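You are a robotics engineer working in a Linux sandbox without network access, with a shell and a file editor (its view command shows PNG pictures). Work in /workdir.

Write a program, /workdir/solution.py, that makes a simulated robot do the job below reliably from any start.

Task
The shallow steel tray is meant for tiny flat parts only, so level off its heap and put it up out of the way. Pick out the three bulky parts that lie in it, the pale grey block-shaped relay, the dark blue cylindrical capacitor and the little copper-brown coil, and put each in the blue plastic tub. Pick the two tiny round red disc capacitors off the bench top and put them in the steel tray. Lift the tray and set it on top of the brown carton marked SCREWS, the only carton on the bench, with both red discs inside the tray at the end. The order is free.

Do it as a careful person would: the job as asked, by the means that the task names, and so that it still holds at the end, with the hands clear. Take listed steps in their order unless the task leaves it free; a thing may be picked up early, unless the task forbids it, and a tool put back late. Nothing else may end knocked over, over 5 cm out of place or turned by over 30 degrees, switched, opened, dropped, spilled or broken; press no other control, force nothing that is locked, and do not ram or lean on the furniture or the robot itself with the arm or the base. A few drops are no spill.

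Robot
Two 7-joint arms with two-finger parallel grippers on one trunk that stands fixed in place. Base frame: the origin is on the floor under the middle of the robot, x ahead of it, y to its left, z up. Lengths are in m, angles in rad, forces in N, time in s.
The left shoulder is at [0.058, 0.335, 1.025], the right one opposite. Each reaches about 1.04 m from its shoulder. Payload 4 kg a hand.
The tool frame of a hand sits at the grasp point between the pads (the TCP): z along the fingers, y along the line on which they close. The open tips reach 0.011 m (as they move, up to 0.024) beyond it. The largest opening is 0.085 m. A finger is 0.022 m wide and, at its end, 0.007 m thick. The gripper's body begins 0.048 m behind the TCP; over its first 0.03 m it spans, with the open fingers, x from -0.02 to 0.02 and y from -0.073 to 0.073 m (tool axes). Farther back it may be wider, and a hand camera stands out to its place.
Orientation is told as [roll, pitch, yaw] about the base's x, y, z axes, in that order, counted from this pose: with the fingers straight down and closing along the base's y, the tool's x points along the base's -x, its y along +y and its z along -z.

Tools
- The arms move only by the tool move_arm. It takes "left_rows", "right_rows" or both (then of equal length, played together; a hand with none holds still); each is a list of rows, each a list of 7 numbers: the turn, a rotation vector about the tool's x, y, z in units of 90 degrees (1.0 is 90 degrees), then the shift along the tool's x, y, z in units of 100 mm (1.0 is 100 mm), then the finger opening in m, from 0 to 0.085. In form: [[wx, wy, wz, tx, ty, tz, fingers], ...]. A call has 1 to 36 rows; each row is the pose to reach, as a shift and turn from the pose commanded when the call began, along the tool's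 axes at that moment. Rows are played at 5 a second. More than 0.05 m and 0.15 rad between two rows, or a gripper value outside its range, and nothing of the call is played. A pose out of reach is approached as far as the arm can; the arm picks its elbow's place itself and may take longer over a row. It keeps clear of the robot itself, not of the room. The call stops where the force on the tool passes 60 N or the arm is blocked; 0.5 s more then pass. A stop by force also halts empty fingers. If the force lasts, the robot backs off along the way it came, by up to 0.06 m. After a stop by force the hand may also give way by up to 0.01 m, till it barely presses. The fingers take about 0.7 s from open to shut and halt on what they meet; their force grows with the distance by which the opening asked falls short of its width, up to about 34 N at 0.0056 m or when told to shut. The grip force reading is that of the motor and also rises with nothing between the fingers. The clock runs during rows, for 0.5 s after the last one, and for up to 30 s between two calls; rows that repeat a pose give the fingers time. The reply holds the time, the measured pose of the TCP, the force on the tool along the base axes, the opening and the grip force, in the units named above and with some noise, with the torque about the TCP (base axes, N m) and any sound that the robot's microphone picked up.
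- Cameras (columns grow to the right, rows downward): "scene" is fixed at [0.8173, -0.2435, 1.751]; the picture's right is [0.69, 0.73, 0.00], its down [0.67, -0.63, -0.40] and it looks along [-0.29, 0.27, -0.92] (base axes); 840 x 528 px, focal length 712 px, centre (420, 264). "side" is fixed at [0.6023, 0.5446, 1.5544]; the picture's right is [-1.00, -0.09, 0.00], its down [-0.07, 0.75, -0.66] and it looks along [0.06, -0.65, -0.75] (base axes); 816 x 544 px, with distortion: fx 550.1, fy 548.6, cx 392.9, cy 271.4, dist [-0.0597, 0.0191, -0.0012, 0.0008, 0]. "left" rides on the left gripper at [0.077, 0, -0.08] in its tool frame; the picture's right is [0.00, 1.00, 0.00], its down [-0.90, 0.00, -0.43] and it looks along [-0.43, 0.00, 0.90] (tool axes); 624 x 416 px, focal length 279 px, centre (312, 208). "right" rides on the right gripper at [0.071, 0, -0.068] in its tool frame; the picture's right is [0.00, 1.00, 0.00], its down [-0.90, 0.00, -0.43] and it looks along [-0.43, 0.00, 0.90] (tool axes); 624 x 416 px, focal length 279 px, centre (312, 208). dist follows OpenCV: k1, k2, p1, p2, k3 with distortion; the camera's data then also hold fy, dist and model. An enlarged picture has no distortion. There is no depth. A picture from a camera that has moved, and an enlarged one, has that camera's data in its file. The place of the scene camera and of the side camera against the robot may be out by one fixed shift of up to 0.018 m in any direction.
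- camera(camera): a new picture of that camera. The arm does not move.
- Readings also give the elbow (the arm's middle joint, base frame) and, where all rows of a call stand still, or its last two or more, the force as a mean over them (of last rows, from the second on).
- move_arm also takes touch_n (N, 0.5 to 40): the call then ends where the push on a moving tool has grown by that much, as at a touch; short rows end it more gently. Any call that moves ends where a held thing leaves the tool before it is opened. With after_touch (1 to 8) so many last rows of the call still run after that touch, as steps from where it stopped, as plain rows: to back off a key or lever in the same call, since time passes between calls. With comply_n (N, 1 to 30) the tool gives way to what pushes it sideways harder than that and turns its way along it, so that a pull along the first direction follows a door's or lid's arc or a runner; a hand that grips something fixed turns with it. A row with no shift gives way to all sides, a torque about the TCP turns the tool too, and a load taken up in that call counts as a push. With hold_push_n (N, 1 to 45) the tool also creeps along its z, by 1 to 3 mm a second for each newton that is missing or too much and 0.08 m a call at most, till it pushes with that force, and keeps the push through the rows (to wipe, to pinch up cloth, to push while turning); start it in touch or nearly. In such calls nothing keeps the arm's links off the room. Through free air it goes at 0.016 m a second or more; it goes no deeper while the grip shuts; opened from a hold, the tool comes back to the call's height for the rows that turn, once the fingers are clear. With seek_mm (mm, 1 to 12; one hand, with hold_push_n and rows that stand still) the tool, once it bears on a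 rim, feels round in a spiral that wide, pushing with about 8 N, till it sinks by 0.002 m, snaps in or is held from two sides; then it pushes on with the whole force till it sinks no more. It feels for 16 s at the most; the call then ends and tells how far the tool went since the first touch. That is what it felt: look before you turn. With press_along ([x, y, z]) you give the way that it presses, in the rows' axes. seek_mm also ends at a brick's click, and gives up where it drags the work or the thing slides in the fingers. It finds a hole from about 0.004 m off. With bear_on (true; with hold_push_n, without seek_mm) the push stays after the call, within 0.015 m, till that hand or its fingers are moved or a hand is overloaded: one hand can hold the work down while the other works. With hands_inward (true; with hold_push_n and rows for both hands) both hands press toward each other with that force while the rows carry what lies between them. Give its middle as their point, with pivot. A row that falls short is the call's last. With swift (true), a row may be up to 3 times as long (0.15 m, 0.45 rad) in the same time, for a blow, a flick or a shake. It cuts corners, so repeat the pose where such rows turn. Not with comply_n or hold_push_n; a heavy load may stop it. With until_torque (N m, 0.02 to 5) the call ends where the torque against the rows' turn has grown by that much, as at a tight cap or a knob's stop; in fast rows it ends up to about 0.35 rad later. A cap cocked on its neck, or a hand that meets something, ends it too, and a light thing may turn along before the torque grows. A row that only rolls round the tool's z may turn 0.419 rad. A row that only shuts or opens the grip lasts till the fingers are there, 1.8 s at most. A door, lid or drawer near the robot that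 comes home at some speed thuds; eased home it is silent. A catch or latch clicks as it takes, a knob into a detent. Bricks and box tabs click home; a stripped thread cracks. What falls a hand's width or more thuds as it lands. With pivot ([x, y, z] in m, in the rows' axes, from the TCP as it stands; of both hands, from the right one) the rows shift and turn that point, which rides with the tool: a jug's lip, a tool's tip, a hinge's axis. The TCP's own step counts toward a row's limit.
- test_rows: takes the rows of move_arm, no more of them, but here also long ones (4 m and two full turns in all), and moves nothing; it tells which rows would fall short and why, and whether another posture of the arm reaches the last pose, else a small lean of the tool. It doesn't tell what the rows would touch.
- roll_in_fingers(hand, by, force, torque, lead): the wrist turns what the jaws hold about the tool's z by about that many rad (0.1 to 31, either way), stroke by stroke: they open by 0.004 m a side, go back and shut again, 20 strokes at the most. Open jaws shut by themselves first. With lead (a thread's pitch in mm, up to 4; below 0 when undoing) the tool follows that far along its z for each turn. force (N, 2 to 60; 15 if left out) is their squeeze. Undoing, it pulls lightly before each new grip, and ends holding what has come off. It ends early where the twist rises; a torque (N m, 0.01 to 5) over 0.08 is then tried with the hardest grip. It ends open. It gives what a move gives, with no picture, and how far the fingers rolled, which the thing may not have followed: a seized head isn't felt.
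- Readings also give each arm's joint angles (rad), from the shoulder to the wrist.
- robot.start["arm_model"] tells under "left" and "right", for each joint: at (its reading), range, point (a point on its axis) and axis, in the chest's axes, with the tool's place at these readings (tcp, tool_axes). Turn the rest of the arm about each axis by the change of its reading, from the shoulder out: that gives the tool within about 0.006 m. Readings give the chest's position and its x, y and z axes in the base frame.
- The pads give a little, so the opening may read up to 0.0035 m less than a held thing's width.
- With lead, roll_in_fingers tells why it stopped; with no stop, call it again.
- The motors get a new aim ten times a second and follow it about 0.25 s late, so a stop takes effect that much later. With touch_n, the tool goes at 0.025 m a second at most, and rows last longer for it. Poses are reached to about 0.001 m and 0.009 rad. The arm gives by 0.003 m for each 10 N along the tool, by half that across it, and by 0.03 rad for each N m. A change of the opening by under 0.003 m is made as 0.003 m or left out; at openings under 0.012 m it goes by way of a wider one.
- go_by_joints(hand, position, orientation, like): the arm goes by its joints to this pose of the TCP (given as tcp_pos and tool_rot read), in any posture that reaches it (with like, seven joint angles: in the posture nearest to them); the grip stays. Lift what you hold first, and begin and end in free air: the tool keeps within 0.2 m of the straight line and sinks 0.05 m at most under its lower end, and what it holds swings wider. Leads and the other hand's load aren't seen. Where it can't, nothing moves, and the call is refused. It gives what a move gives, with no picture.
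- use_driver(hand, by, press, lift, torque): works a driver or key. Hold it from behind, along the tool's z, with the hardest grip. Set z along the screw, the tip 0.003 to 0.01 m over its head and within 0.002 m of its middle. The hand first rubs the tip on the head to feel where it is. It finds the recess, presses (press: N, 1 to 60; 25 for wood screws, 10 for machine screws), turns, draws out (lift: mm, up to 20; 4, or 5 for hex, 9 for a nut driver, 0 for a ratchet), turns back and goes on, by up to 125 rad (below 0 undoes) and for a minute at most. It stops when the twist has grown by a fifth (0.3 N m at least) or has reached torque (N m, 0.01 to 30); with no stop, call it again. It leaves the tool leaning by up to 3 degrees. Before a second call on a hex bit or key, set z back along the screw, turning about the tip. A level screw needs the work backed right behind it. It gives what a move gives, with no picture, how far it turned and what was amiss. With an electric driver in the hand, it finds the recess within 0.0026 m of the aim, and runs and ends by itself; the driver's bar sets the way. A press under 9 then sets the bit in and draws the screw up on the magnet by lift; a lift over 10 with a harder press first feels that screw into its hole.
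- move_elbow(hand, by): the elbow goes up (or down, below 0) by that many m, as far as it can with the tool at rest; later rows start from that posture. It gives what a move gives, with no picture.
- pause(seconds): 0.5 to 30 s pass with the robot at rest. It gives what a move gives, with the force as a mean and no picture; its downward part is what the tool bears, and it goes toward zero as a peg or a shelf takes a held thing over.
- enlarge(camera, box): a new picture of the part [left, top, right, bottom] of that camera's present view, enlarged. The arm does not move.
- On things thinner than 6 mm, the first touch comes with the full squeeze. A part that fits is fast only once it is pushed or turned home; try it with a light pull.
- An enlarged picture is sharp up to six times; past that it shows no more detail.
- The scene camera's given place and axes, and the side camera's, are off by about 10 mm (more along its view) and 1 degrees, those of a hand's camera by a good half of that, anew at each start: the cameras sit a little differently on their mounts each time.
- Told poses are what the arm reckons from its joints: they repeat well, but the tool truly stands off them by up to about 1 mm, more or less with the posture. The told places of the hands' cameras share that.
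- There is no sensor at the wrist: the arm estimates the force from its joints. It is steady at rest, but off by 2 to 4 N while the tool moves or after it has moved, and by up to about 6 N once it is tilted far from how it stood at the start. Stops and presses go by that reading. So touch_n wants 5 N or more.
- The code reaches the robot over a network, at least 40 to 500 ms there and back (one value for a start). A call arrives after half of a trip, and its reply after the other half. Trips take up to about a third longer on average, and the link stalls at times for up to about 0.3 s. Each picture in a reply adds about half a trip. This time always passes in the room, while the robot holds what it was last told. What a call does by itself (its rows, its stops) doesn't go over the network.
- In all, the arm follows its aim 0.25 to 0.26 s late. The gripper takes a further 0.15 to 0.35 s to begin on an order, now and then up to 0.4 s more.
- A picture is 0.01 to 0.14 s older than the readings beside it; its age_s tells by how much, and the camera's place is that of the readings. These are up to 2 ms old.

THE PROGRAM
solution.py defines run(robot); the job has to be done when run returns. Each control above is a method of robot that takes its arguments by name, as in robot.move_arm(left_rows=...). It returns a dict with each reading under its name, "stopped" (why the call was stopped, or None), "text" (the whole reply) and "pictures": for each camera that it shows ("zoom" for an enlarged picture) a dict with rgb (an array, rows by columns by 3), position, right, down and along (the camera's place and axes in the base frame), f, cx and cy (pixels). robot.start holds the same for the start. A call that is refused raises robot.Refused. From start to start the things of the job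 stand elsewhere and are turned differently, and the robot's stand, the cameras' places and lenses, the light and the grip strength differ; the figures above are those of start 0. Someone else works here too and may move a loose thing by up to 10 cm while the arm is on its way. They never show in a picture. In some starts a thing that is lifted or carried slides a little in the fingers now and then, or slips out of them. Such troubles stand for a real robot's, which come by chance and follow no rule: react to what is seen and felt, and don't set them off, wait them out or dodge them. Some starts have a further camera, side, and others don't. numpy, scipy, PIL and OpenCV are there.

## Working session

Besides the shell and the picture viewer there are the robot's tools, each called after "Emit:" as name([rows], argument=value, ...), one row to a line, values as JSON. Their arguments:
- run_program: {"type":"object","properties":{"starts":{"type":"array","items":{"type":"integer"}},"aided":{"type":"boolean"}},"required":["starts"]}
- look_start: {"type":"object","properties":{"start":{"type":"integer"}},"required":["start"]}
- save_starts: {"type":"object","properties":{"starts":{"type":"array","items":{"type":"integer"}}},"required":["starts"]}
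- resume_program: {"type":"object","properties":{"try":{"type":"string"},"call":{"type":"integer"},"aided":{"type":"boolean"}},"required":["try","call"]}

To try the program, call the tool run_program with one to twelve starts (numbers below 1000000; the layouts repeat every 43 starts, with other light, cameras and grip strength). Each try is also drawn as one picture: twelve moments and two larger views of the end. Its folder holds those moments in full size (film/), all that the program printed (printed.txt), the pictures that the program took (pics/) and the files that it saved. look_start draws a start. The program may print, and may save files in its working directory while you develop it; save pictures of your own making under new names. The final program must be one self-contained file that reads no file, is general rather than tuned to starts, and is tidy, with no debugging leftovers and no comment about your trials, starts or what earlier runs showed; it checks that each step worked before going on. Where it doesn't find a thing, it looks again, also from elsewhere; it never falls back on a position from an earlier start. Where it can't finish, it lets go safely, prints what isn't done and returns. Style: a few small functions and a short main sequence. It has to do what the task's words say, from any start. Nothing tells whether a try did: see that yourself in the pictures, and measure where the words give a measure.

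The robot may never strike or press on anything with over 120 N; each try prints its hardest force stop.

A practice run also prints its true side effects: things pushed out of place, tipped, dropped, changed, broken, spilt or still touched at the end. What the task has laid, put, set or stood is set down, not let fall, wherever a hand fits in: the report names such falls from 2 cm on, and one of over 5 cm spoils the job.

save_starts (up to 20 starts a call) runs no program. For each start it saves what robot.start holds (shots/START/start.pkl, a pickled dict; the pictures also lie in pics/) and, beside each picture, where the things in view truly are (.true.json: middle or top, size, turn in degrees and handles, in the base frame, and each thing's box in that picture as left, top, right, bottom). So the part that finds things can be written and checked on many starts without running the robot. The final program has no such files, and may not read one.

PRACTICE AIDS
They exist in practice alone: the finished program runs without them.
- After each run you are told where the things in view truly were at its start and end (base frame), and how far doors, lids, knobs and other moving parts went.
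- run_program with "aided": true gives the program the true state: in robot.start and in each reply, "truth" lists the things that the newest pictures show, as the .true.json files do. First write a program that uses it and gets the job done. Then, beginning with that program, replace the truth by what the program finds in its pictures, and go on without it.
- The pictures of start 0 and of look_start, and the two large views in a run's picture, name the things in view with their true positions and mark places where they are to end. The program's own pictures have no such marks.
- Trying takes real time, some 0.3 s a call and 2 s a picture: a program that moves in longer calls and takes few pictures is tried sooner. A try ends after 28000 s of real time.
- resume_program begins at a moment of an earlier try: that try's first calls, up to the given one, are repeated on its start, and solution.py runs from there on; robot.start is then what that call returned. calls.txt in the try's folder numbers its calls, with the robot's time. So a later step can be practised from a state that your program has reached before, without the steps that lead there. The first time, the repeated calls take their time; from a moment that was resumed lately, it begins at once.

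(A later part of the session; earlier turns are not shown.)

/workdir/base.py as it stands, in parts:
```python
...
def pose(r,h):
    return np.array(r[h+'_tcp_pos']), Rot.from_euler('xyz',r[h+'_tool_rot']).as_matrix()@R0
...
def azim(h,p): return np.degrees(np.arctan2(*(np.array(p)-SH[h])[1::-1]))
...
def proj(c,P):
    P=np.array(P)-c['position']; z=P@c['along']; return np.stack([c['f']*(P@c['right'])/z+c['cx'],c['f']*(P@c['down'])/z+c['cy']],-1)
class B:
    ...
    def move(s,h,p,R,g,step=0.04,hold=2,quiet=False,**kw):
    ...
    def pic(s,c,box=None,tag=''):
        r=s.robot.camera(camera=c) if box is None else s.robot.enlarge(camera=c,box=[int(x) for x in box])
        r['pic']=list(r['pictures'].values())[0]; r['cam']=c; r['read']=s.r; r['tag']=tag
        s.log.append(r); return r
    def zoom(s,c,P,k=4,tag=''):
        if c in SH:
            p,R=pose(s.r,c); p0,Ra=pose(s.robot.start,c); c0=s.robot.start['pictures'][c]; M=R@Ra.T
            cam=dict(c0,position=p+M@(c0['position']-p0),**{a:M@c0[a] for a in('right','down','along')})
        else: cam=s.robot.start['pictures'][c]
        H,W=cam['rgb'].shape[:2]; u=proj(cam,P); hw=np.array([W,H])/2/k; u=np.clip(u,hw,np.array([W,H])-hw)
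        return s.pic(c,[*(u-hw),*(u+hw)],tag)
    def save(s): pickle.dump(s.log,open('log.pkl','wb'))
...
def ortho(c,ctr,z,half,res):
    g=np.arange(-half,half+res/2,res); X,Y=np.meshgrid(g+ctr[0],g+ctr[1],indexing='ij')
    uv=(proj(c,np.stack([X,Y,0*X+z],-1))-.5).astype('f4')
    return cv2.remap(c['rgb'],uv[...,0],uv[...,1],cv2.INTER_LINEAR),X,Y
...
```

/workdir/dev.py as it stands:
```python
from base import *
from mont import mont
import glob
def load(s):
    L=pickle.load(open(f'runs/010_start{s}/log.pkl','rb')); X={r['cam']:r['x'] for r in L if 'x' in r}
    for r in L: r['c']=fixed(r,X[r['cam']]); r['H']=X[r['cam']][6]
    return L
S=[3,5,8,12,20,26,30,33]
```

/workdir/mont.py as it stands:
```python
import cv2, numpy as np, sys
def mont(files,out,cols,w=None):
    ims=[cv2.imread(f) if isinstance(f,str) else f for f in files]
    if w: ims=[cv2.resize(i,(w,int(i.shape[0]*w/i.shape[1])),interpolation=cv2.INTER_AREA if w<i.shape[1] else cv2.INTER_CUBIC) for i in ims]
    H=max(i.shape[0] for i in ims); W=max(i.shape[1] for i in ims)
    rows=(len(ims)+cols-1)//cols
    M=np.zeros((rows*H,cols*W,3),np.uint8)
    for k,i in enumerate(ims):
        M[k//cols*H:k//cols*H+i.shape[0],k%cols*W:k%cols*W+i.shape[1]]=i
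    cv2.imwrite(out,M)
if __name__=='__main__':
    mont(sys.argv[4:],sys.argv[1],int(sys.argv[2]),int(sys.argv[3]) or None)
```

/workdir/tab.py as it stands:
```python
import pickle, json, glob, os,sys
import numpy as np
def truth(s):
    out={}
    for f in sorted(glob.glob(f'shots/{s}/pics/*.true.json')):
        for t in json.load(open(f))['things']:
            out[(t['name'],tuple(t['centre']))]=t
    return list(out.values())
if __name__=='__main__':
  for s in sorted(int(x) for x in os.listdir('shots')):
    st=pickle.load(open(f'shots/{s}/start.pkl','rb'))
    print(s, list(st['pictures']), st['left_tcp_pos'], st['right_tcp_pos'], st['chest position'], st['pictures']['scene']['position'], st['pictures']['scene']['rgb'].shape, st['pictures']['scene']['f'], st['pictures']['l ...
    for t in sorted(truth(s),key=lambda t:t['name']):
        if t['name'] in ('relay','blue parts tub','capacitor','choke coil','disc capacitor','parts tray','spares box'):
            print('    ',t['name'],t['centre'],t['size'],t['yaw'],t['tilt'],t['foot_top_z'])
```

View /tmp/m.png

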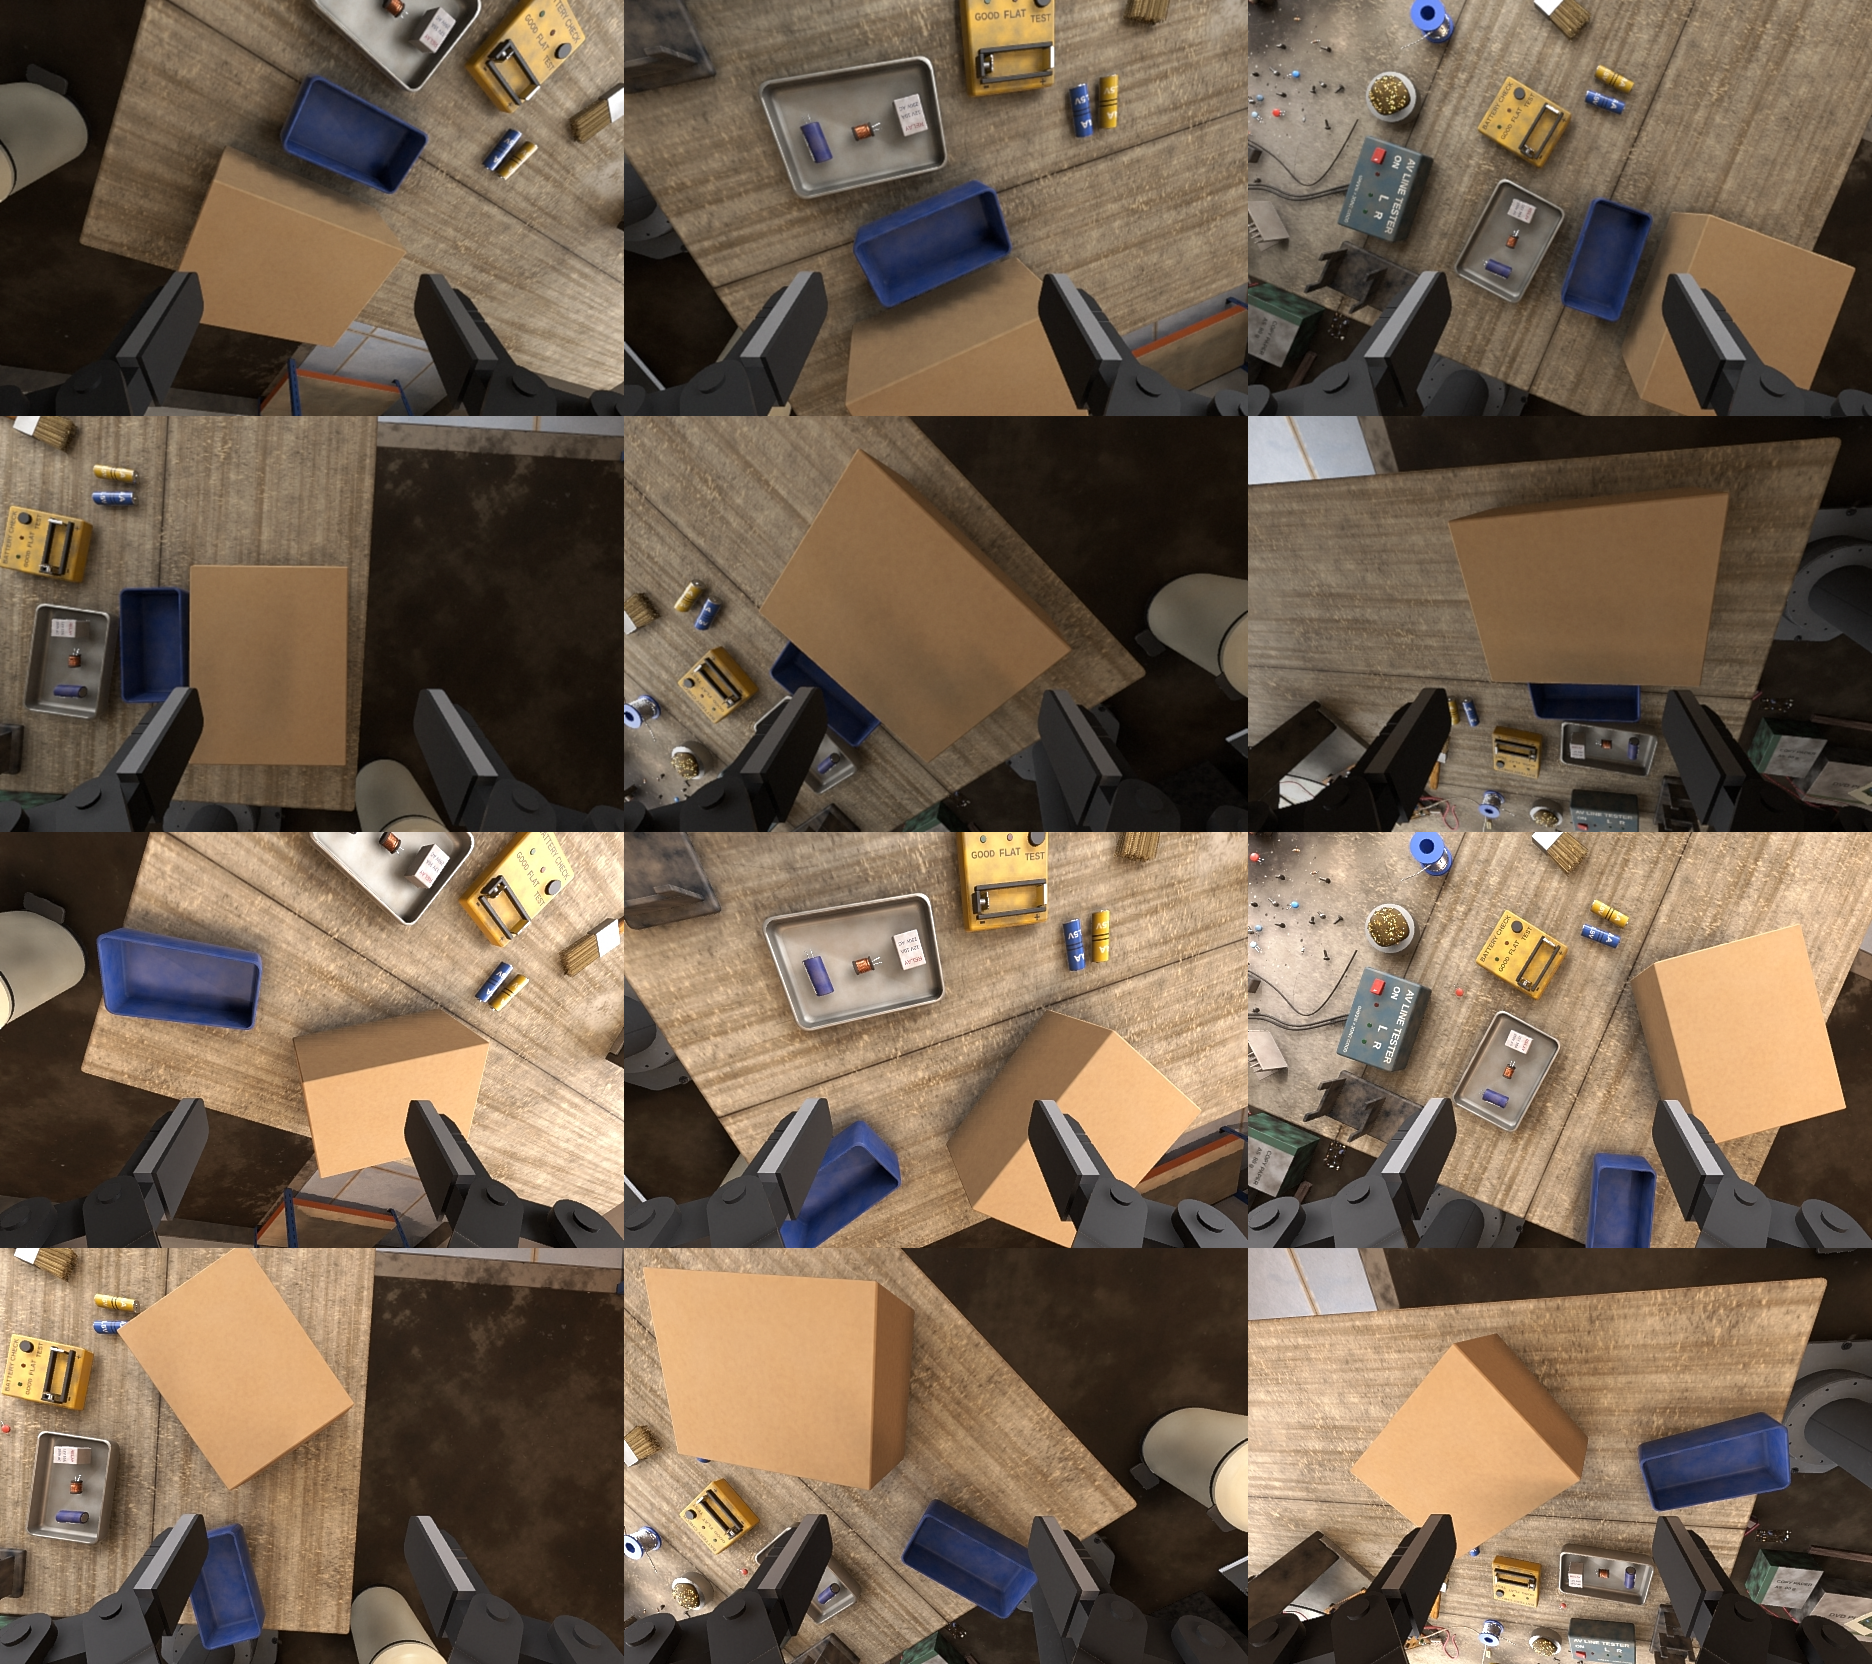

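```bash
cd /workdir && cat > probe2.py <<'E'
def T(yaw,lean=0,roll=0):
    return Rot.from_euler('ZYX',[yaw,-lean,roll],degrees=True).as_matrix()@np.diag([1.,-1,-1])
def run(robot):
    b=B(robot); h='right'; Tr={}
    def see(tag,P=None,k=2):
        r=b.pic(h,tag=tag) if P is None else b.zoom(h,P,k,tag)
        for t in r['truth']: Tr[t['name']]=t
        return r
    def show(*ns):
        r=b.pic('scene')
        for t in r['truth']:
            Tr[t['name']]=t
            if t['name'] in ns: print('   ',t['name'],t['centre'],t['yaw'],t['tilt'],t['foot_top_z'])
    for t in robot.start['truth']: Tr[t['name']]=t
    b.move(h,[.68,-.1,.98],T(20,25),.085,quiet=True); see('top')
    tub=Tr['blue parts tub']; ty=(tub['yaw']+90)%180-90; ax=np.array([np.cos(np.radians(ty)),np.sin(np.radians(ty)),0])
    for k,(n,w) in enumerate((('relay',.02),('capacitor',.014),('choke coil',.011))):
        t=Tr[n]; c=np.array(t['centre']); yaw=t['yaw']+(90 if n=='relay' else 0)
        if n=='relay': yaw+=90; w=.028
        yaw=(yaw+60)%180-60
        R=T(yaw,15); z=R[:,2]; p=np.array([c[0],c[1],.764+.004])-z*.024
        b.move(h,p-z*.11,R,w+.012,quiet=True); b.move(h,p-z*.06,R,w+.012,quiet=True); see('hover',c,2)
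        b.move(h,p-z*.005,R,w+.012,quiet=True,step=.02)
        b.move(h,p+z*.006,R,w+.012,step=.0015,hold=0,touch_n=5)
        p=pose(b.r,h)[0]-z*.0015; b.move(h,p,R,w+.012,quiet=True); b.move(h,p,R,0,hold=4)
        b.move(h,p+[0,0,.09],R,0,step=.02); show(n)
        q=np.array(tub['centre'])+ax*.033*(1-k); R=T(ty,15); z=R[:,2]; p=np.array([q[0],q[1],.764+.005])-z*.024
        b.move(h,p-z*.09,R,0,quiet=True); see('overtub')
        b.move(h,p-z*.008,R,0,quiet=True,step=.02); b.move(h,p+z*.008,R,0,step=.0015,hold=0,touch_n=5)
        p=pose(b.r,h)[0]; see('intub'); b.move(h,p,R,w+.008,hold=4); b.move(h,p-z*.1,R,w+.008,quiet=True); show(n,'blue parts tub')
    b.move(h,np.array(tub['centre'])+[-.11,0,.17],T(0,25),.085,quiet=True); see('tub',tub['centre'],2)
    t=Tr['parts tray']; c=np.array(t['centre']); yaw=(t['yaw']+90)%180-90; R=T(yaw,15); z=R[:,2]
    p=np.array([c[0],c[1],.764+.005])-z*.024+R[:,1]*-.041
    b.move(h,p-z*.09,R,.022,quiet=True); see('hover',c,1.5)
    b.move(h,p-z*.005,R,.022,quiet=True,step=.02); b.move(h,p+z*.006,R,.022,step=.0015,hold=0,touch_n=5)
    p=pose(b.r,h)[0]-z*.002; b.move(h,p,R,.022,quiet=True); show('parts tray'); b.move(h,p,R,0,hold=5); show('parts tray')
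    b.move(h,p+[0,0,.03],R,0,step=.01); show('parts tray'); see('held')
    b.move(h,p+[0,0,.12],R,0,step=.02); show('parts tray')
    q=p+np.array(Tr['spares box']['centre'])-c; q[2]=p[2]+.12
    b.move(h,q,R,0,step=.02); show('parts tray'); see('overbox')
    b.move(h,q-[0,0,.04],R,0,step=.002,hold=0,touch_n=5); show('parts tray')
    p=pose(b.r,h)[0]; b.move(h,p,R,.022,hold=4); show('parts tray'); b.move(h,p-z*.1,R,.022,step=.02); show('parts tray','spares box')
    b.move(h,np.array(Tr['spares box']['centre'])+[-.11,0,.21],T(0,25),.085,quiet=True); see('end')
    b.save(); print(' '*2500)
E
cat base.py probe2.py > solution.py; python3 - <<'E'
from tab import truth
import pickle,numpy as np
for s in (0,7,8,20,26):
    print(s,[(t['name'],t['centre'][:2],t['yaw']) for t in truth(s) if t['name'] in('blue parts tub','parts tray','spares box')])
from base import *
v=[]
for s in range(60):
    st=pickle.load(open(f'shots/{s}/start.pkl','rb'))
    for h,sg in(('left',1),('right',-1)):
        v.append([sg*(np.degrees(st[h+'_tool_rot'][2])-azim(h,st[h+'_tcp_pos'])),np.degrees(st[h+'_joint angles'][6]),*np.abs(st[h+'_tcp_pos']),*np.degrees(st[h+'_tool_rot'][:2]),*st['chest position']])
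v=np.array(v); print(v.min(0).round(3),v.max(0).round(3))
print([j['range'] for j in st['arm_model']['left']['joints']] if 'joints' in st['arm_model']['left'] else st['arm_model']['left'])
E
```

```text
0 [('blue parts tub', [0.6, -0.125], -180.0), ('parts tray', [0.68, -0.01], 175.0), ('spares box', [0.593, -0.305], -83.0)]
7 [('blue parts tub', [0.789, -0.252], -8.0), ('parts tray', [0.68, -0.01], 175.0), ('spares box', [0.59, -0.234], 84.0)]
8 [('blue parts tub', [0.761, -0.257], 62.0), ('parts tray', [0.68, -0.06], 175.0), ('spares box', [0.58, -0.338], -9.0)]
20 [('blue parts tub', [0.65, -0.075], 180.0), ('parts tray', [0.73, 0.04], 175.0), ('spares box', [0.623, -0.238], -173.0)]
26 [('blue parts tub', [0.605, -0.19], -62.0), ('parts tray', [0.73, -0.01], 175.0), ('spares box', [0.863, -0.276], -159.0)]
[ 6.49000e-01 -1.58595e+02  4.04000e-01  1.00000e-01  1.01100e+00
 -1.15000e-01 -2.29000e-01 -0.00000e+00 -0.00000e+00  1.02500e+00] [3.10410e+01 1.62319e+02 5.34000e-01 3.30000e-01 1.12100e+00 1.72000e-01
 1.15000e-01 0.00000e+00 0.00000e+00 1.02500e+00]
{'at': [2.39005, -0.86062, 1.48126, 1.49069, 0.86359, 1.69053, 2.3253], 'range': [[-3.05433, 3.05433], [-2.19911, 2.19911], [-3.05433, 3.05433], [0.03491, 2.53073], [-3.05433, 3.05433], [-2.04204, 2.04204], [-3.05433, 3.05433]], 'point': [[0.06, 0.33, -0.1284], [0.0637, 0.3261, 0.0], [0.1846, 0.4303, 0.1372], [0.2977, 0.5369, 0.2791], [0.436, 0.3836, 0.3089], [0.5078, 0.3069, 0.3216], [0.5077, 0.3066, 0.1541]], 'axis': [[0.0, 0.0, -1.0], [0.6828, -0.7306, 0.0], [0.554, 0.5177, 0.652], [0.5355, 0.3781, -0.7552], [0.6798, -0.7236, 0.1197], [0.7289, 0.6846, -0.0008], [-0.0004, -0.0008, -1.0]], 'slides': [False, False, False, False, False, False, False], 'tcp': [0.5076, 0.3065, 0.0121], 'tool_axes': [[-1.0, 0.0005, 0.0004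], [0.0005, 1.0, -0.0008], [-0.0004, -0.0008, -1.0]]}
```

Emit:
run_program(starts=[0], aided=true)

```text
start 0: the program ran to its end; ended at 106 s after 79 calls; force stops 0; side effects: none; picture: runs/011_start0/film.png
truly, at the start (base frame, m): relay middle [0.72, -0.01, 0.775], turned -180.0 degrees; blue parts tub middle [0.6, -0.125, 0.78], turned -180.0 degrees; capacitor middle [0.642, -0.006, 0.771], turned -90.0 degrees; choke coil middle [0.684, -0.012, 0.77], turned -180.0 degrees; disc capacitor middle [0.83, 0.262, 0.762], turned -148.0 degrees; parts tray middle [0.68, -0.01, 0.77], turned 175.0 degrees; disc capacitor middle [0.673, 0.258, 0.762], turned -87.0 degrees; spares box middle [0.593, -0.305, 0.805], turned -83.0 degrees; far socket switch middle [0.523, 0.345, 0.798], turned to -10.0 degrees (shut -10.0, open 10.0); black plug adapter middle [0.514, 0.401, 0.812], turned -120.0 degrees; heat sink middle [0.574, 0.284, 0.775], turned -130.0 degrees; iron rest middle [0.565, 0.12, 0.782], turned -92.0 degrees; middle socket switch middle [0.545, 0.383, 0.798], turned to -10.0 degrees (shut -10.0, open 10.0); orange iron plug middle [0.54, 0.434, 0.808], turned -120.0 degrees; extension board middle [0.528, 0.393, 0.778], turned -120.0 degrees; near socket switch middle [0.566, 0.419, 0.798], turned to -10.0 degrees (shut -10.0, open 10.0)
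truly, at the end (base frame, m): relay middle [0.635, -0.105, 0.775], turned -168.0 degrees; blue parts tub middle [0.588, -0.122, 0.78], turned -166.0 degrees; capacitor middle [0.601, -0.123, 0.771], turned 180.0 degrees; choke coil middle [0.567, -0.123, 0.77], turned 180.0 degrees; disc capacitor middle [0.83, 0.262, 0.762], turned -148.0 degrees; parts tray middle [0.594, -0.31, 0.86], turned 176.0 degrees; disc capacitor middle [0.673, 0.258, 0.762], turned -87.0 degrees; spares box middle [0.593, -0.305, 0.805], turned -83.0 degrees; far socket switch middle [0.523, 0.345, 0.798], turned to -10.0 degrees (shut -10.0, open 10.0); black plug adapter middle [0.514, 0.401, 0.812], turned -120.0 degrees; heat sink middle [0.574, 0.284, 0.775], turned -130.0 degrees; iron rest middle [0.565, 0.12, 0.782], turned -92.0 degrees; middle socket switch middle [0.545, 0.383, 0.798], turned to -10.0 degrees (shut -10.0, open 10.0); orange iron plug middle [0.54, 0.434, 0.808], turned -120.0 degrees; extension board middle [0.528, 0.393, 0.778], turned -120.0 degrees; near socket switch middle [0.566, 0.419, 0.798], turned to -10.0 degrees (shut -10.0, open 10.0)
truly, parts that move: far socket switch turns from -10 (shut) to 10 (open) degrees: -10 at the start, -10 to -10 on the way, -10 at the end; middle socket switch turns from -10 (shut) to 10 (open) degrees: -10 at the start, -10 to -10 on the way, -10 at the end; near socket switch turns from -10 (shut) to 10 (open) degrees: -10 at the start, -10 to -10 on the way, -10 at the end; sprung battery contact slides from 0 (shut) to 4 (open) mm: -0 at the start, -0 to -0 on the way, -0 at the end; tester switch turns from -10 (shut) to 10 (open) degrees: -10 at the start, -10 to -10 on the way, -10 at the end; black test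 button slides from 0 (shut) to 1 (open) mm: -0 at the start, -0 to -0 on the way, -0 at the end; mains switch turns from -10 (shut) to 10 (open) degrees: 10 at the start, 10 to 10 on the way, 10 at the end
```

```bash
cd /workdir && cat runs/011_start0/printed.txt | cut -c1-220; python3 - <<'E'
from dev import *
L=pickle.load(open('runs/011_start0/log.pkl','rb'))
mont([r['pic']['rgb'][...,::-1] for r in L if r['tag']],'/tmp/m.png',4,470)
E
```

```text
right [ 0.7153 -0.01    0.7854] err [0.5 0.5 2.7] 0.007 STOP 8 (right hand): t F [-1.9, -0.4, 1.6] w 0.04 0.1 t 13.3 
right [ 0.7154 -0.0095  0.7895] err [ 0.3 -0.2 -0.2] 0.006  F [-0.4, -0.2, 0.7] w 0.028 33.7 t 16.0 
right [ 0.7154 -0.0095  0.8795] err [ 0.1 -0.1 -0.3] 0.011  F [-0.3, -1.5, 0.2] w 0.028 33.4 t 18.0 
    relay [0.72, -0.009, 0.865] 179.0 0 [0.854, 0.876]
right [ 0.6289 -0.125   0.7845] err [-0.4  0.2  4.9] 0.002 STOP 11 (right hand):  F [0.5, -2.3, 1.0] w 0.028 34.2 t 25.1 
right [ 0.6285 -0.1248  0.7894] err [0. 0. 0.] 0.002  F [0.6, -2.4, 0.5] w 0.0352 0.0 t 26.8 
    relay [0.607, -0.125, 0.871] 180.0 0 [0.859, 0.882]
    blue parts tub [0.574, -0.125, 0.876] -180.0 0 [0.855, 0.896]
right [ 0.643  -0.0107  0.7854] err [ 0.3 -0.6  4.1] 0.004 STOP 8 (right hand): t F [-1.2, -1.5, 2.1] w 0.026 0.2 t 37.7 
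right [ 0.6433 -0.0117  0.7909] err [0.1 0.3 0.1] 0.003  F [0.9, -0.7, 1.0] w 0.0148 33.6 t 40.4 
right [ 0.6433 -0.0117  0.8809] err [ 0.3  0.5 -0.1] 0.004  F [0.4, -2.3, -0.2] w 0.0148 33.3 t 42.4 
    capacitor [0.643, -0.005, 0.861] -90.0 30 [0.851, 0.871]
right [ 0.5959 -0.125   0.7845] err [-1.   0.7  6.4] 0.004 STOP 10 (right hand):  F [0.0, -1.2, 0.9] w 0.0144 34.2 t 51.0 
right [ 0.5949 -0.1243  0.7909] err [-0.7 -0.5 -0.1] 0.004  F [-0.1, -1.2, -0.4] w 0.0224 0.0 t 52.7 
    blue parts tub [0.587, -0.122, 0.78] -166.0 0 [0.76, 0.8]
    capacitor [0.6, -0.123, 0.771] 180.0 18 [0.762, 0.78]
right [ 0.6773 -0.011   0.7854] err [0.1 1.1 4.3] 0.005  F [-2.1, -1.5, 5.6] w 0.0224 0.1 t 61.4 
right [ 0.677  -0.0099  0.7911] err [-0.4 -0.5 -1.1] 0.0  F [-0.5, -2.3, 3.4] w 0.012 33.9 t 64.2 
right [ 0.677  -0.0099  0.8811] err [-0.2  0.4 -1.6] 0.002  F [0.8, -1.3, -0.6] w 0.012 34.1 t 66.1 
    choke coil [0.683, -0.009, 0.859] -180.0 23 [0.852, 0.867]
right [ 0.5629 -0.125   0.7845] err [-0.9  0.7  6.5] 0.004 STOP 11 (right hand):  F [-1.5, -1.3, 1.6] w 0.0116 33.1 t 73.0 
right [ 0.562  -0.1243  0.791 ] err [-0.6 -0.8 -0.3] 0.007  F [-0.5, -0.5, 0.8] w 0.0192 0.1 t 74.7 
    blue parts tub [0.588, -0.122, 0.78] -166.0 0 [0.76, 0.8]
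    choke coil [0.567, -0.123, 0.77] 180.0 18 [0.762, 0.777]
right [0.6769 0.0343 0.7864] err [0.4 0.2 3.3] 0.008  F [-1.9, -0.8, 4.6] w 0.0228 0.4 t 84.3 
    parts tray [0.679, -0.007, 0.77] 175.0 0 [0.76, 0.78]
right [0.6768 0.0345 0.7916] err [ 0.2 -0.1 -1.4] 0.004  F [-0.8, -0.7, -0.4] w 0.0028 29.0 t 87.4 
    parts tray [0.679, -0.009, 0.77] 175.0 0 [0.76, 0.78]
right [0.6768 0.0345 0.8216] err [-0.7 -0.   0.3] 0.006  F [0.0, -1.6, -1.5] w 0.0028 29.0 t 89.3 
    parts tray [0.678, -0.009, 0.802] 175.0 0 [0.791, 0.812]
right [0.6768 0.0345 0.9116] err [ 0.5 -0.5 -0.1] 0.01  F [1.1, -0.4, -0.5] w 0.0028 29.2 t 91.5 
    parts tray [0.679, -0.009, 0.891] 175.0 1 [0.88, 0.902]
right [ 0.5918 -0.2635  0.9116] err [ 1.7 -0.6  1.6] 0.006  F [0.1, -0.9, 0.1] w 0.0028 29.5 t 95.8 
    parts tray [0.596, -0.308, 0.893] 175.0 0 [0.882, 0.903]
right [ 0.5918 -0.2635  0.8716] err [0.1 0.2 8.2] 0.005 STOP 20 (right hand):  F [0.5, -0.8, 1.8] w 0.0028 28.9 t 100.6 
    parts tray [0.594, -0.307, 0.86] 175.0 0 [0.85, 0.87]
right [ 0.5919 -0.2633  0.8798] err [-0.2  0.2 -0.4] 0.007  F [0.1, 0.1, 2.4] w 0.022 0.0 t 102.3 
    parts tray [0.594, -0.31, 0.86] 176.0 0 [0.85, 0.87]
right [ 0.5661 -0.261   0.9764] err [-0.1  0.  -0.3] 0.006  F [-0.4, -1.3, -0.2] w 0.022 0.0 t 104.6 
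    parts tray [0.594, -0.31, 0.86] 176.0 0 [0.85, 0.87]
    spares box [0.593, -0.305, 0.805] -83.0 0 [0.76, 0.85]
                                                                                                                                                                                                                            
```

View /tmp/m.png

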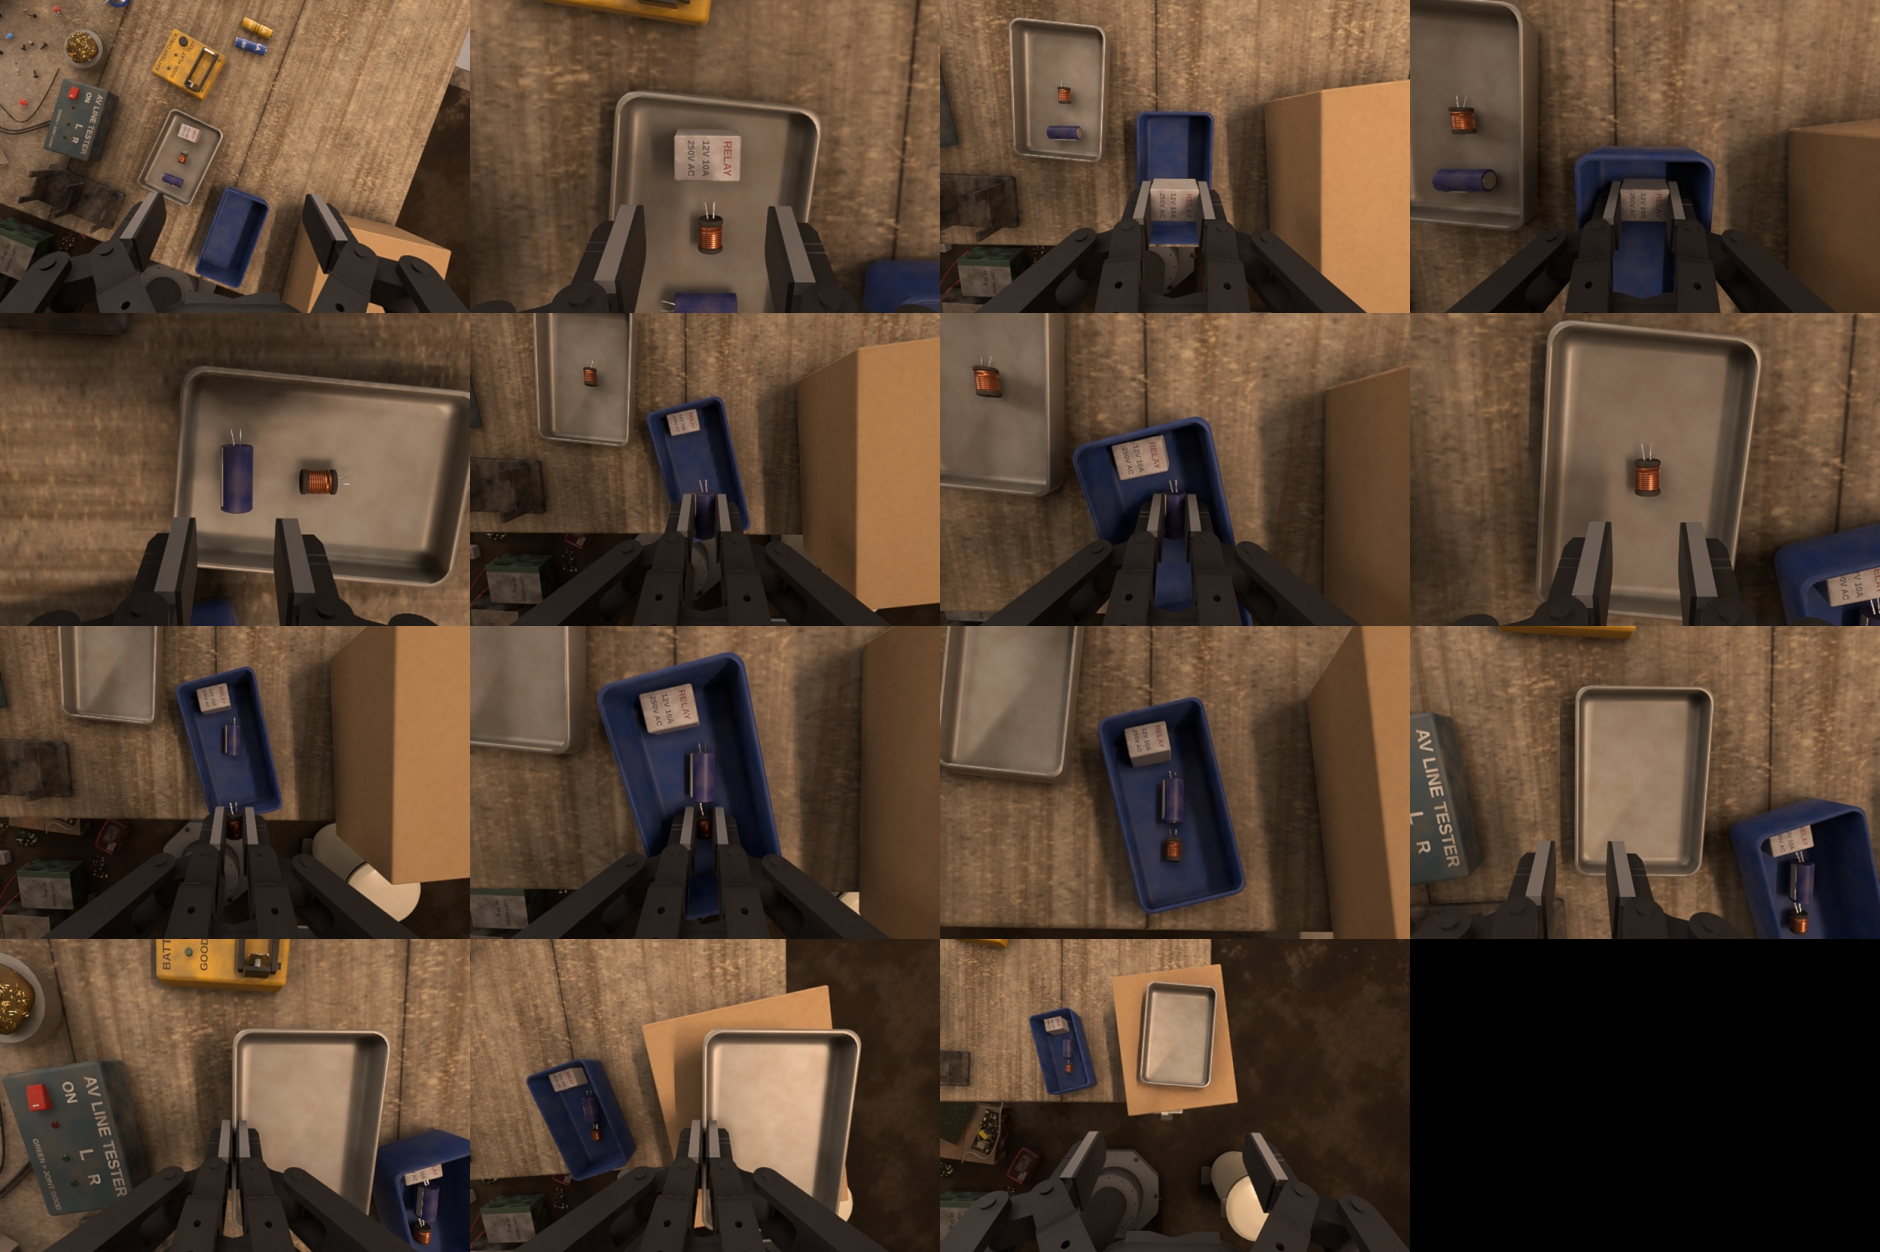

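```bash
cd /workdir && df -h . | tail -1
cat > t12.py <<'E'
from dev import *
np.set_printoptions(precision=2,suppress=True,linewidth=200)
def tone(c,P):
    uv=(proj(c,P)-.5).astype('f4'); l=np.log(c['rgb'].astype('f4')+8)
    l=cv2.remap(l,uv[...,0],uv[...,1],cv2.INTER_LINEAR,borderValue=[np.nan]*3)
    l[uv[...,1]>255]=np.nan if c['f']<300 else l[uv[...,1]>255]
    return np.stack([l[...,0]-l[...,1],l[...,1]-l[...,2],l.mean(-1)],-1)
import warnings; warnings.simplefilter('ignore')
for s in S:
    L=load(s); ref={}
    X,Y=np.meshgrid(np.arange(.55,.95,.002),np.arange(-.15,.15,.002)); P=np.stack([X,Y,0*X+.76],-1)
    for h in('right','left'):
        T=[tone(r['c'],P) for r in L if r['cam']==h and r['tag']=='cal']; m=np.nanmedian(T,0); ref[h]=np.nanmedian(m,(0,1))
        print(s,h,ref[h],np.array([np.nanmedian(t-m,(0,1)) for t in T]).T.round(2).tolist()[1:],np.array([np.nanmedian(tone(r['c'],P)-m,(0,1))[2] for r in L if r['cam']==h and r['tag']=='st']))
    for n,dz,hw in(('choke coil',0,(-.0,.003,.003)),('capacitor',0,(0,.008,.003)),('relay',.011,(0,.007,.01)),('parts tray',-.006,(0,.055,.035)),('blue parts tub',.02,(0,.055,.028)),('spares box',.045,(0,.06,.08)),('disc capacitor',0,(0,.002,.002))):
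        o=[]
        for r in L:
            for t in r['truth']:
                if t['name']==n and (r['tag']=='st' or hw[1]>.05) and (n!='disc capacitor' or t['size'][0]>.0165):
                    a=np.radians(t['yaw']); U,V=np.meshgrid(np.linspace(-1,1,15)*hw[1]-(.003 if n in('choke coil','capacitor','disc capacitor') else 0),np.linspace(-1,1,15)*hw[2])
                    Q=np.stack([U*np.cos(a)-V*np.sin(a),U*np.sin(a)+V*np.cos(a),0*U+dz],-1)+t['centre']
                    o.append(np.nanmedian(tone(r['c'],Q),(0,1))-ref[r['cam']])
        print('    %-16s'%n,np.nanmedian(o,0),np.nanpercentile(o,85,axis=0)-np.nanpercentile(o,15,axis=0))
E
python3 t12.py
```

```text
/dev/vda        252G  2.4G   79G   3% /
3 right [0.12 0.18 4.7 ] [[-0.0, 0.0, 0.0, -0.0, -0.0, 0.05000000074505806], [0.05999999865889549, 0.019999999552965164, 0.0, -0.03999999910593033, -0.05000000074505806, -0.07999999821186066]] [-0.11 -0.1  -0.17]
3 left [0.13 0.19 4.66] [[-0.0, -0.0, 0.0, 0.009999999776482582, 0.009999999776482582, 0.009999999776482582], [0.029999999329447746, 0.009999999776482582, 0.0, -0.07000000029802322, -0.029999999329447746, -0.10000000149011612]] [nan nan nan nan nan nan]
    choke coil       [-0.03 -0.08 -0.25] [0.11 0.09 0.25]
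    capacitor        [-0.1  -0.58 -0.32] [0.02 0.05 0.15]
    relay            [-0.07 -0.16  0.41] [0.   0.   0.06]
    parts tray       [-0.06 -0.09  0.01] [0.02 0.03 0.14]
    blue parts tub   [-0.26 -0.6  -0.68] [0.05 0.06 0.52]
    spares box       [0.13 0.16 0.04] [0.01 0.01 0.16]
    disc capacitor   [ 0.88 -0.02  0.11] [0.4  0.11 0.22]
5 right [0.15 0.2  5.05] [[-0.009999999776482582, 0.0, 0.0, 0.0, 0.0, -0.0], [0.07999999821186066, 0.0, -0.0, -0.009999999776482582, 0.0, 0.05999999865889549]] [-0.15 -0.1  -0.16]
5 left [0.19 0.22 4.97] [[-0.009999999776482582, -0.0, 0.0, 0.0, 0.0, 0.009999999776482582], [-0.009999999776482582, -0.019999999552965164, 0.029999999329447746, 0.0, 0.0, -0.019999999552965164]] [  nan   nan   nan -0.07 -0.12 -0.08]
    choke coil       [-0.01 -0.09 -0.55] [0.05 0.04 0.13]
    capacitor        [-0.09 -0.59 -0.4 ] [0.02 0.03 0.11]
    relay            [-0.06 -0.16  0.31] [0.   0.   0.05]
    parts tray       [-0.05 -0.09  0.06] [0.06 0.05 0.19]
    blue parts tub   [-0.29 -0.63 -0.75] [0.07 0.07 0.21]
    spares box       [0.09 0.12 0.22] [0.01 0.   0.12]
    disc capacitor   [ 0.78 -0.01 -0.19] [0.1  0.01 0.04]
8 right [0.17 0.29 4.57] [[-0.0, 0.0, 0.0, 0.0, 0.0, -0.0], [0.20000000298023224, 0.0, -0.0, 0.0, -0.029999999329447746, -0.10000000149011612]] [-0.03 -0.05 -0.06]
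8 left [0.06 0.2  4.66] [[0.0, 0.0, 0.0, -0.0, 0.0, 0.0], [0.03999999910593033, -0.0, 0.0, 0.0, -0.07999999821186066, -0.09000000357627869]] [-0.03 -0.08  0.04   nan   nan   nan]
    choke coil       [-0.01 -0.06 -0.47] [0.09 0.05 0.03]
    capacitor        [-0.1 -0.6 -0.4] [0.   0.01 0.04]
    relay            [-0.07 -0.17  0.46] [0.   0.   0.06]
    parts tray       [-0.06 -0.09  0.22] [0.01 0.01 0.48]
    blue parts tub   [-0.3  -0.64 -0.45] [0.06 0.07 0.29]
    spares box       [0.08 0.14 0.36] [0.  0.  0.1]
    disc capacitor   [ 0.81  0.05 -0.27] [0.2  0.03 0.26]
12 right [0.18 0.23 4.65] [[0.0, 0.0, 0.0, 0.0, -0.009999999776482582, -0.019999999552965164], [0.029999999329447746, 0.0, 0.0, 0.0, -0.029999999329447746, -0.10999999940395355]] [-0.1  -0.01 -0.07]
12 left [0.18 0.23 4.56] [[-0.0, -0.0, 0.0, 0.0, 0.009999999776482582, 0.0], [0.07000000029802322, 0.0, 0.0, -0.029999999329447746, 0.0, 0.029999999329447746]] [-0.08 -0.04 -0.12   nan   nan   nan]
    choke coil       [-0.03 -0.08 -0.49] [0.09 0.03 0.45]
    capacitor        [-0.11 -0.58 -0.43] [0.02 0.01 0.08]
    relay            [-0.07 -0.17  0.42] [0.   0.   0.06]
    parts tray       [-0.06 -0.09  0.14] [0.04 0.07 0.36]
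    blue parts tub   [-0.3  -0.62 -0.55] [0.06 0.05 0.25]
    spares box       [0.1  0.16 0.2 ] [0.01 0.03 0.2 ]
    disc capacitor   [ 0.74  0.01 -0.25] [0.26 0.04 0.09]
20 right [0.15 0.26 4.71] [[0.0, 0.0, 0.0, -0.0, -0.0, -0.0], [0.0, 0.019999999552965164, 0.0, 0.0, -0.009999999776482582, -0.05999999865889549]] [-0.01 -0.02  0.01]
20 left [0.16 0.26 4.67] [[-0.0, 0.0, 0.0, 0.0, 0.0, 0.0], [0.019999999552965164, -0.0, -0.009999999776482582, 0.0, 0.019999999552965164, -0.009999999776482582]] [nan nan nan nan nan nan]
    choke coil       [-0.01 -0.09 -0.48] [0.02 0.04 0.03]
    capacitor        [-0.1  -0.6  -0.32] [0.01 0.01 0.03]
    relay            [-0.07 -0.17  0.51] [0.   0.   0.01]
    parts tray       [-0.07 -0.12  0.11] [0.03 0.04 0.17]
    blue parts tub   [-0.22 -0.55 -0.72] [0.12 0.16 0.42]
    spares box       [0.11 0.18 0.2 ] [0.01 0.02 0.14]
    disc capacitor   [ 0.66 -0.05  0.09] [0.11 0.08 0.21]
26 right [0.2  0.18 4.63] [[-0.0, 0.0, 0.0, 0.0, 0.0, -0.009999999776482582], [0.11999999731779099, 0.009999999776482582, -0.019999999552965164, 0.0, -0.07000000029802322, -0.12999999523162842]] [-0.05 -0.06 -0.06]
26 left [0.19 0.21 4.51] [[0.0, 0.0, 0.0, 0.0, 0.0, 0.0], [0.0, -0.029999999329447746, 0.0, 0.029999999329447746, 0.019999999552965164, -0.07999999821186066]] [  nan   nan   nan -0.08 -0.02  0.01]
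    choke coil       [-0.03 -0.09 -0.4 ] [0.05 0.02 0.14]
    capacitor        [-0.12 -0.6  -0.4 ] [0.02 0.02 0.05]
    relay            [-0.07 -0.16  0.44] [0.   0.   0.03]
    parts tray       [-0.07 -0.11  0.06] [0.02 0.03 0.24]
    blue parts tub   [-0.31 -0.64 -0.67] [0.08 0.11 0.47]
    spares box       [0.08 0.14 0.36] [0.01 0.   0.06]
    disc capacitor   [ 0.81 -0.03 -0.02] [0.26 0.09 0.1 ]
30 right [0.2  0.29 4.76] [[0.0, 0.0, 0.0, 0.0, 0.0, -0.009999999776482582], [0.0, 0.0, 0.0, -0.03999999910593033, 0.029999999329447746, -0.12999999523162842]] [ 0.02 -0.08 -0.05]
30 left [0.18 0.28 4.82] [[-0.0, 0.0, 0.0, 0.0, 0.0, 0.0], [0.10999999940395355, 0.0, 0.029999999329447746, -0.05999999865889549, -0.029999999329447746, -0.019999999552965164]] [-0.18 -0.12 -0.18   nan   nan   nan]
    choke coil       [-0.03 -0.11 -0.53] [0.08 0.04 0.03]
    capacitor        [-0.1  -0.57 -0.4 ] [0.04 0.05 0.16]
    relay            [-0.09 -0.2   0.42] [0.   0.01 0.08]
    parts tray       [-0.09 -0.13  0.13] [0.05 0.05 0.21]
    blue parts tub   [-0.27 -0.6  -0.74] [0.11 0.15 0.47]
    spares box       [0.07 0.11 0.27] [0.01 0.02 0.11]
    disc capacitor   [ 0.74 -0.02 -0.31] [0.21 0.04 0.2 ]
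33 right [0.09 0.16 4.49] [[-0.009999999776482582, 0.0, 0.0, 0.0, -0.0, -0.009999999776482582], [0.10000000149011612, -0.029999999329447746, -0.019999999552965164, 0.029999999329447746, 0.0, -0.10999999940395355]] [-0.18 -0.12 -0.12]
33 left [0.08 0.17 4.77] [[-0.0, -0.0, 0.0, 0.009999999776482582, 0.009999999776482582, 0.009999999776482582], [0.05999999865889549, 0.0, -0.019999999552965164, -0.009999999776482582, 0.0, 0.009999999776482582]] [-0.1  -0.09 -0.1    nan   nan   nan]
    choke coil       [ 0.01 -0.06 -0.57] [0.03 0.02 0.04]
    capacitor        [-0.09 -0.58 -0.44] [0.01 0.05 0.11]
    relay            [-0.07 -0.16  0.41] [0.   0.   0.02]
    parts tray       [-0.05 -0.08 -0.01] [0.02 0.03 0.2 ]
    blue parts tub   [-0.29 -0.63 -0.81] [0.09 0.1  0.33]
    spares box       [0.09 0.15 0.21] [0.   0.01 0.08]
    disc capacitor   [ 0.81  0.06 -0.47] [0.22 0.04 0.26]
```

```bash
cd /workdir && cat > t13.py <<'E'
from dev import *
np.set_printoptions(precision=2,suppress=True,linewidth=200)
ims=[]
for s in S:
    L=load(s); R=[r for r in L if r['tag']=='st'][:3]
    t=[t for r in R for t in r['truth'] if t['name']=='choke coil'][0]
    im=np.mean([ortho(r['c'],np.array(t['centre'])-[0,0,0],R[0]['H']+.0095,.06,.0003)[0] for r in R],0)
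    l=np.log(im+8); rg=l[...,0]-l[...,1]; m=rg>.45
    print(s,t['centre'],t['yaw'],m.sum()*.09,np.percentile(rg[m],[20,50,80]),np.percentile((l[...,1]-l[...,2])[m],[20,50,80]),np.argwhere(m).mean(0)*.3-60)
    ims.append(im.astype('u1')[...,::-1])
mont(ims,'/tmp/m.png',4)
E
python3 t13.py
```

```text
3 [0.684, -0.012, 0.77] 180.0 74.34 [0.48 0.54 0.59] [0.38 0.43 0.48] [-3.89 -0.99]
5 [0.684, -0.012, 0.77] -180.0 72.53999999999999 [0.5  0.56 0.65] [0.38 0.45 0.54] [-3.82 -0.72]
8 [0.684, -0.062, 0.77] 180.0 100.8 [0.51 0.56 0.61] [0.45 0.51 0.57] [-3.48  0.01]
12 [0.684, -0.012, 0.77] 180.0 90.99 [0.5  0.58 0.68] [0.33 0.41 0.51] [-4.08 -0.62]
20 [0.734, 0.038, 0.77] 180.0 79.2 [0.49 0.56 0.65] [0.4  0.48 0.58] [-3.4 -0.8]
26 [0.734, -0.012, 0.77] 180.0 100.44 [0.51 0.57 0.62] [0.3  0.37 0.44] [-4.11 -0.15]
30 [0.684, 0.038, 0.77] 180.0 94.77 [0.5  0.56 0.63] [0.42 0.49 0.57] [-3.79 -0.3 ]
33 [0.684, -0.062, 0.77] 180.0 65.52 [0.48 0.52 0.57] [0.39 0.44 0.5 ] [-3.74  0.1 ]
```

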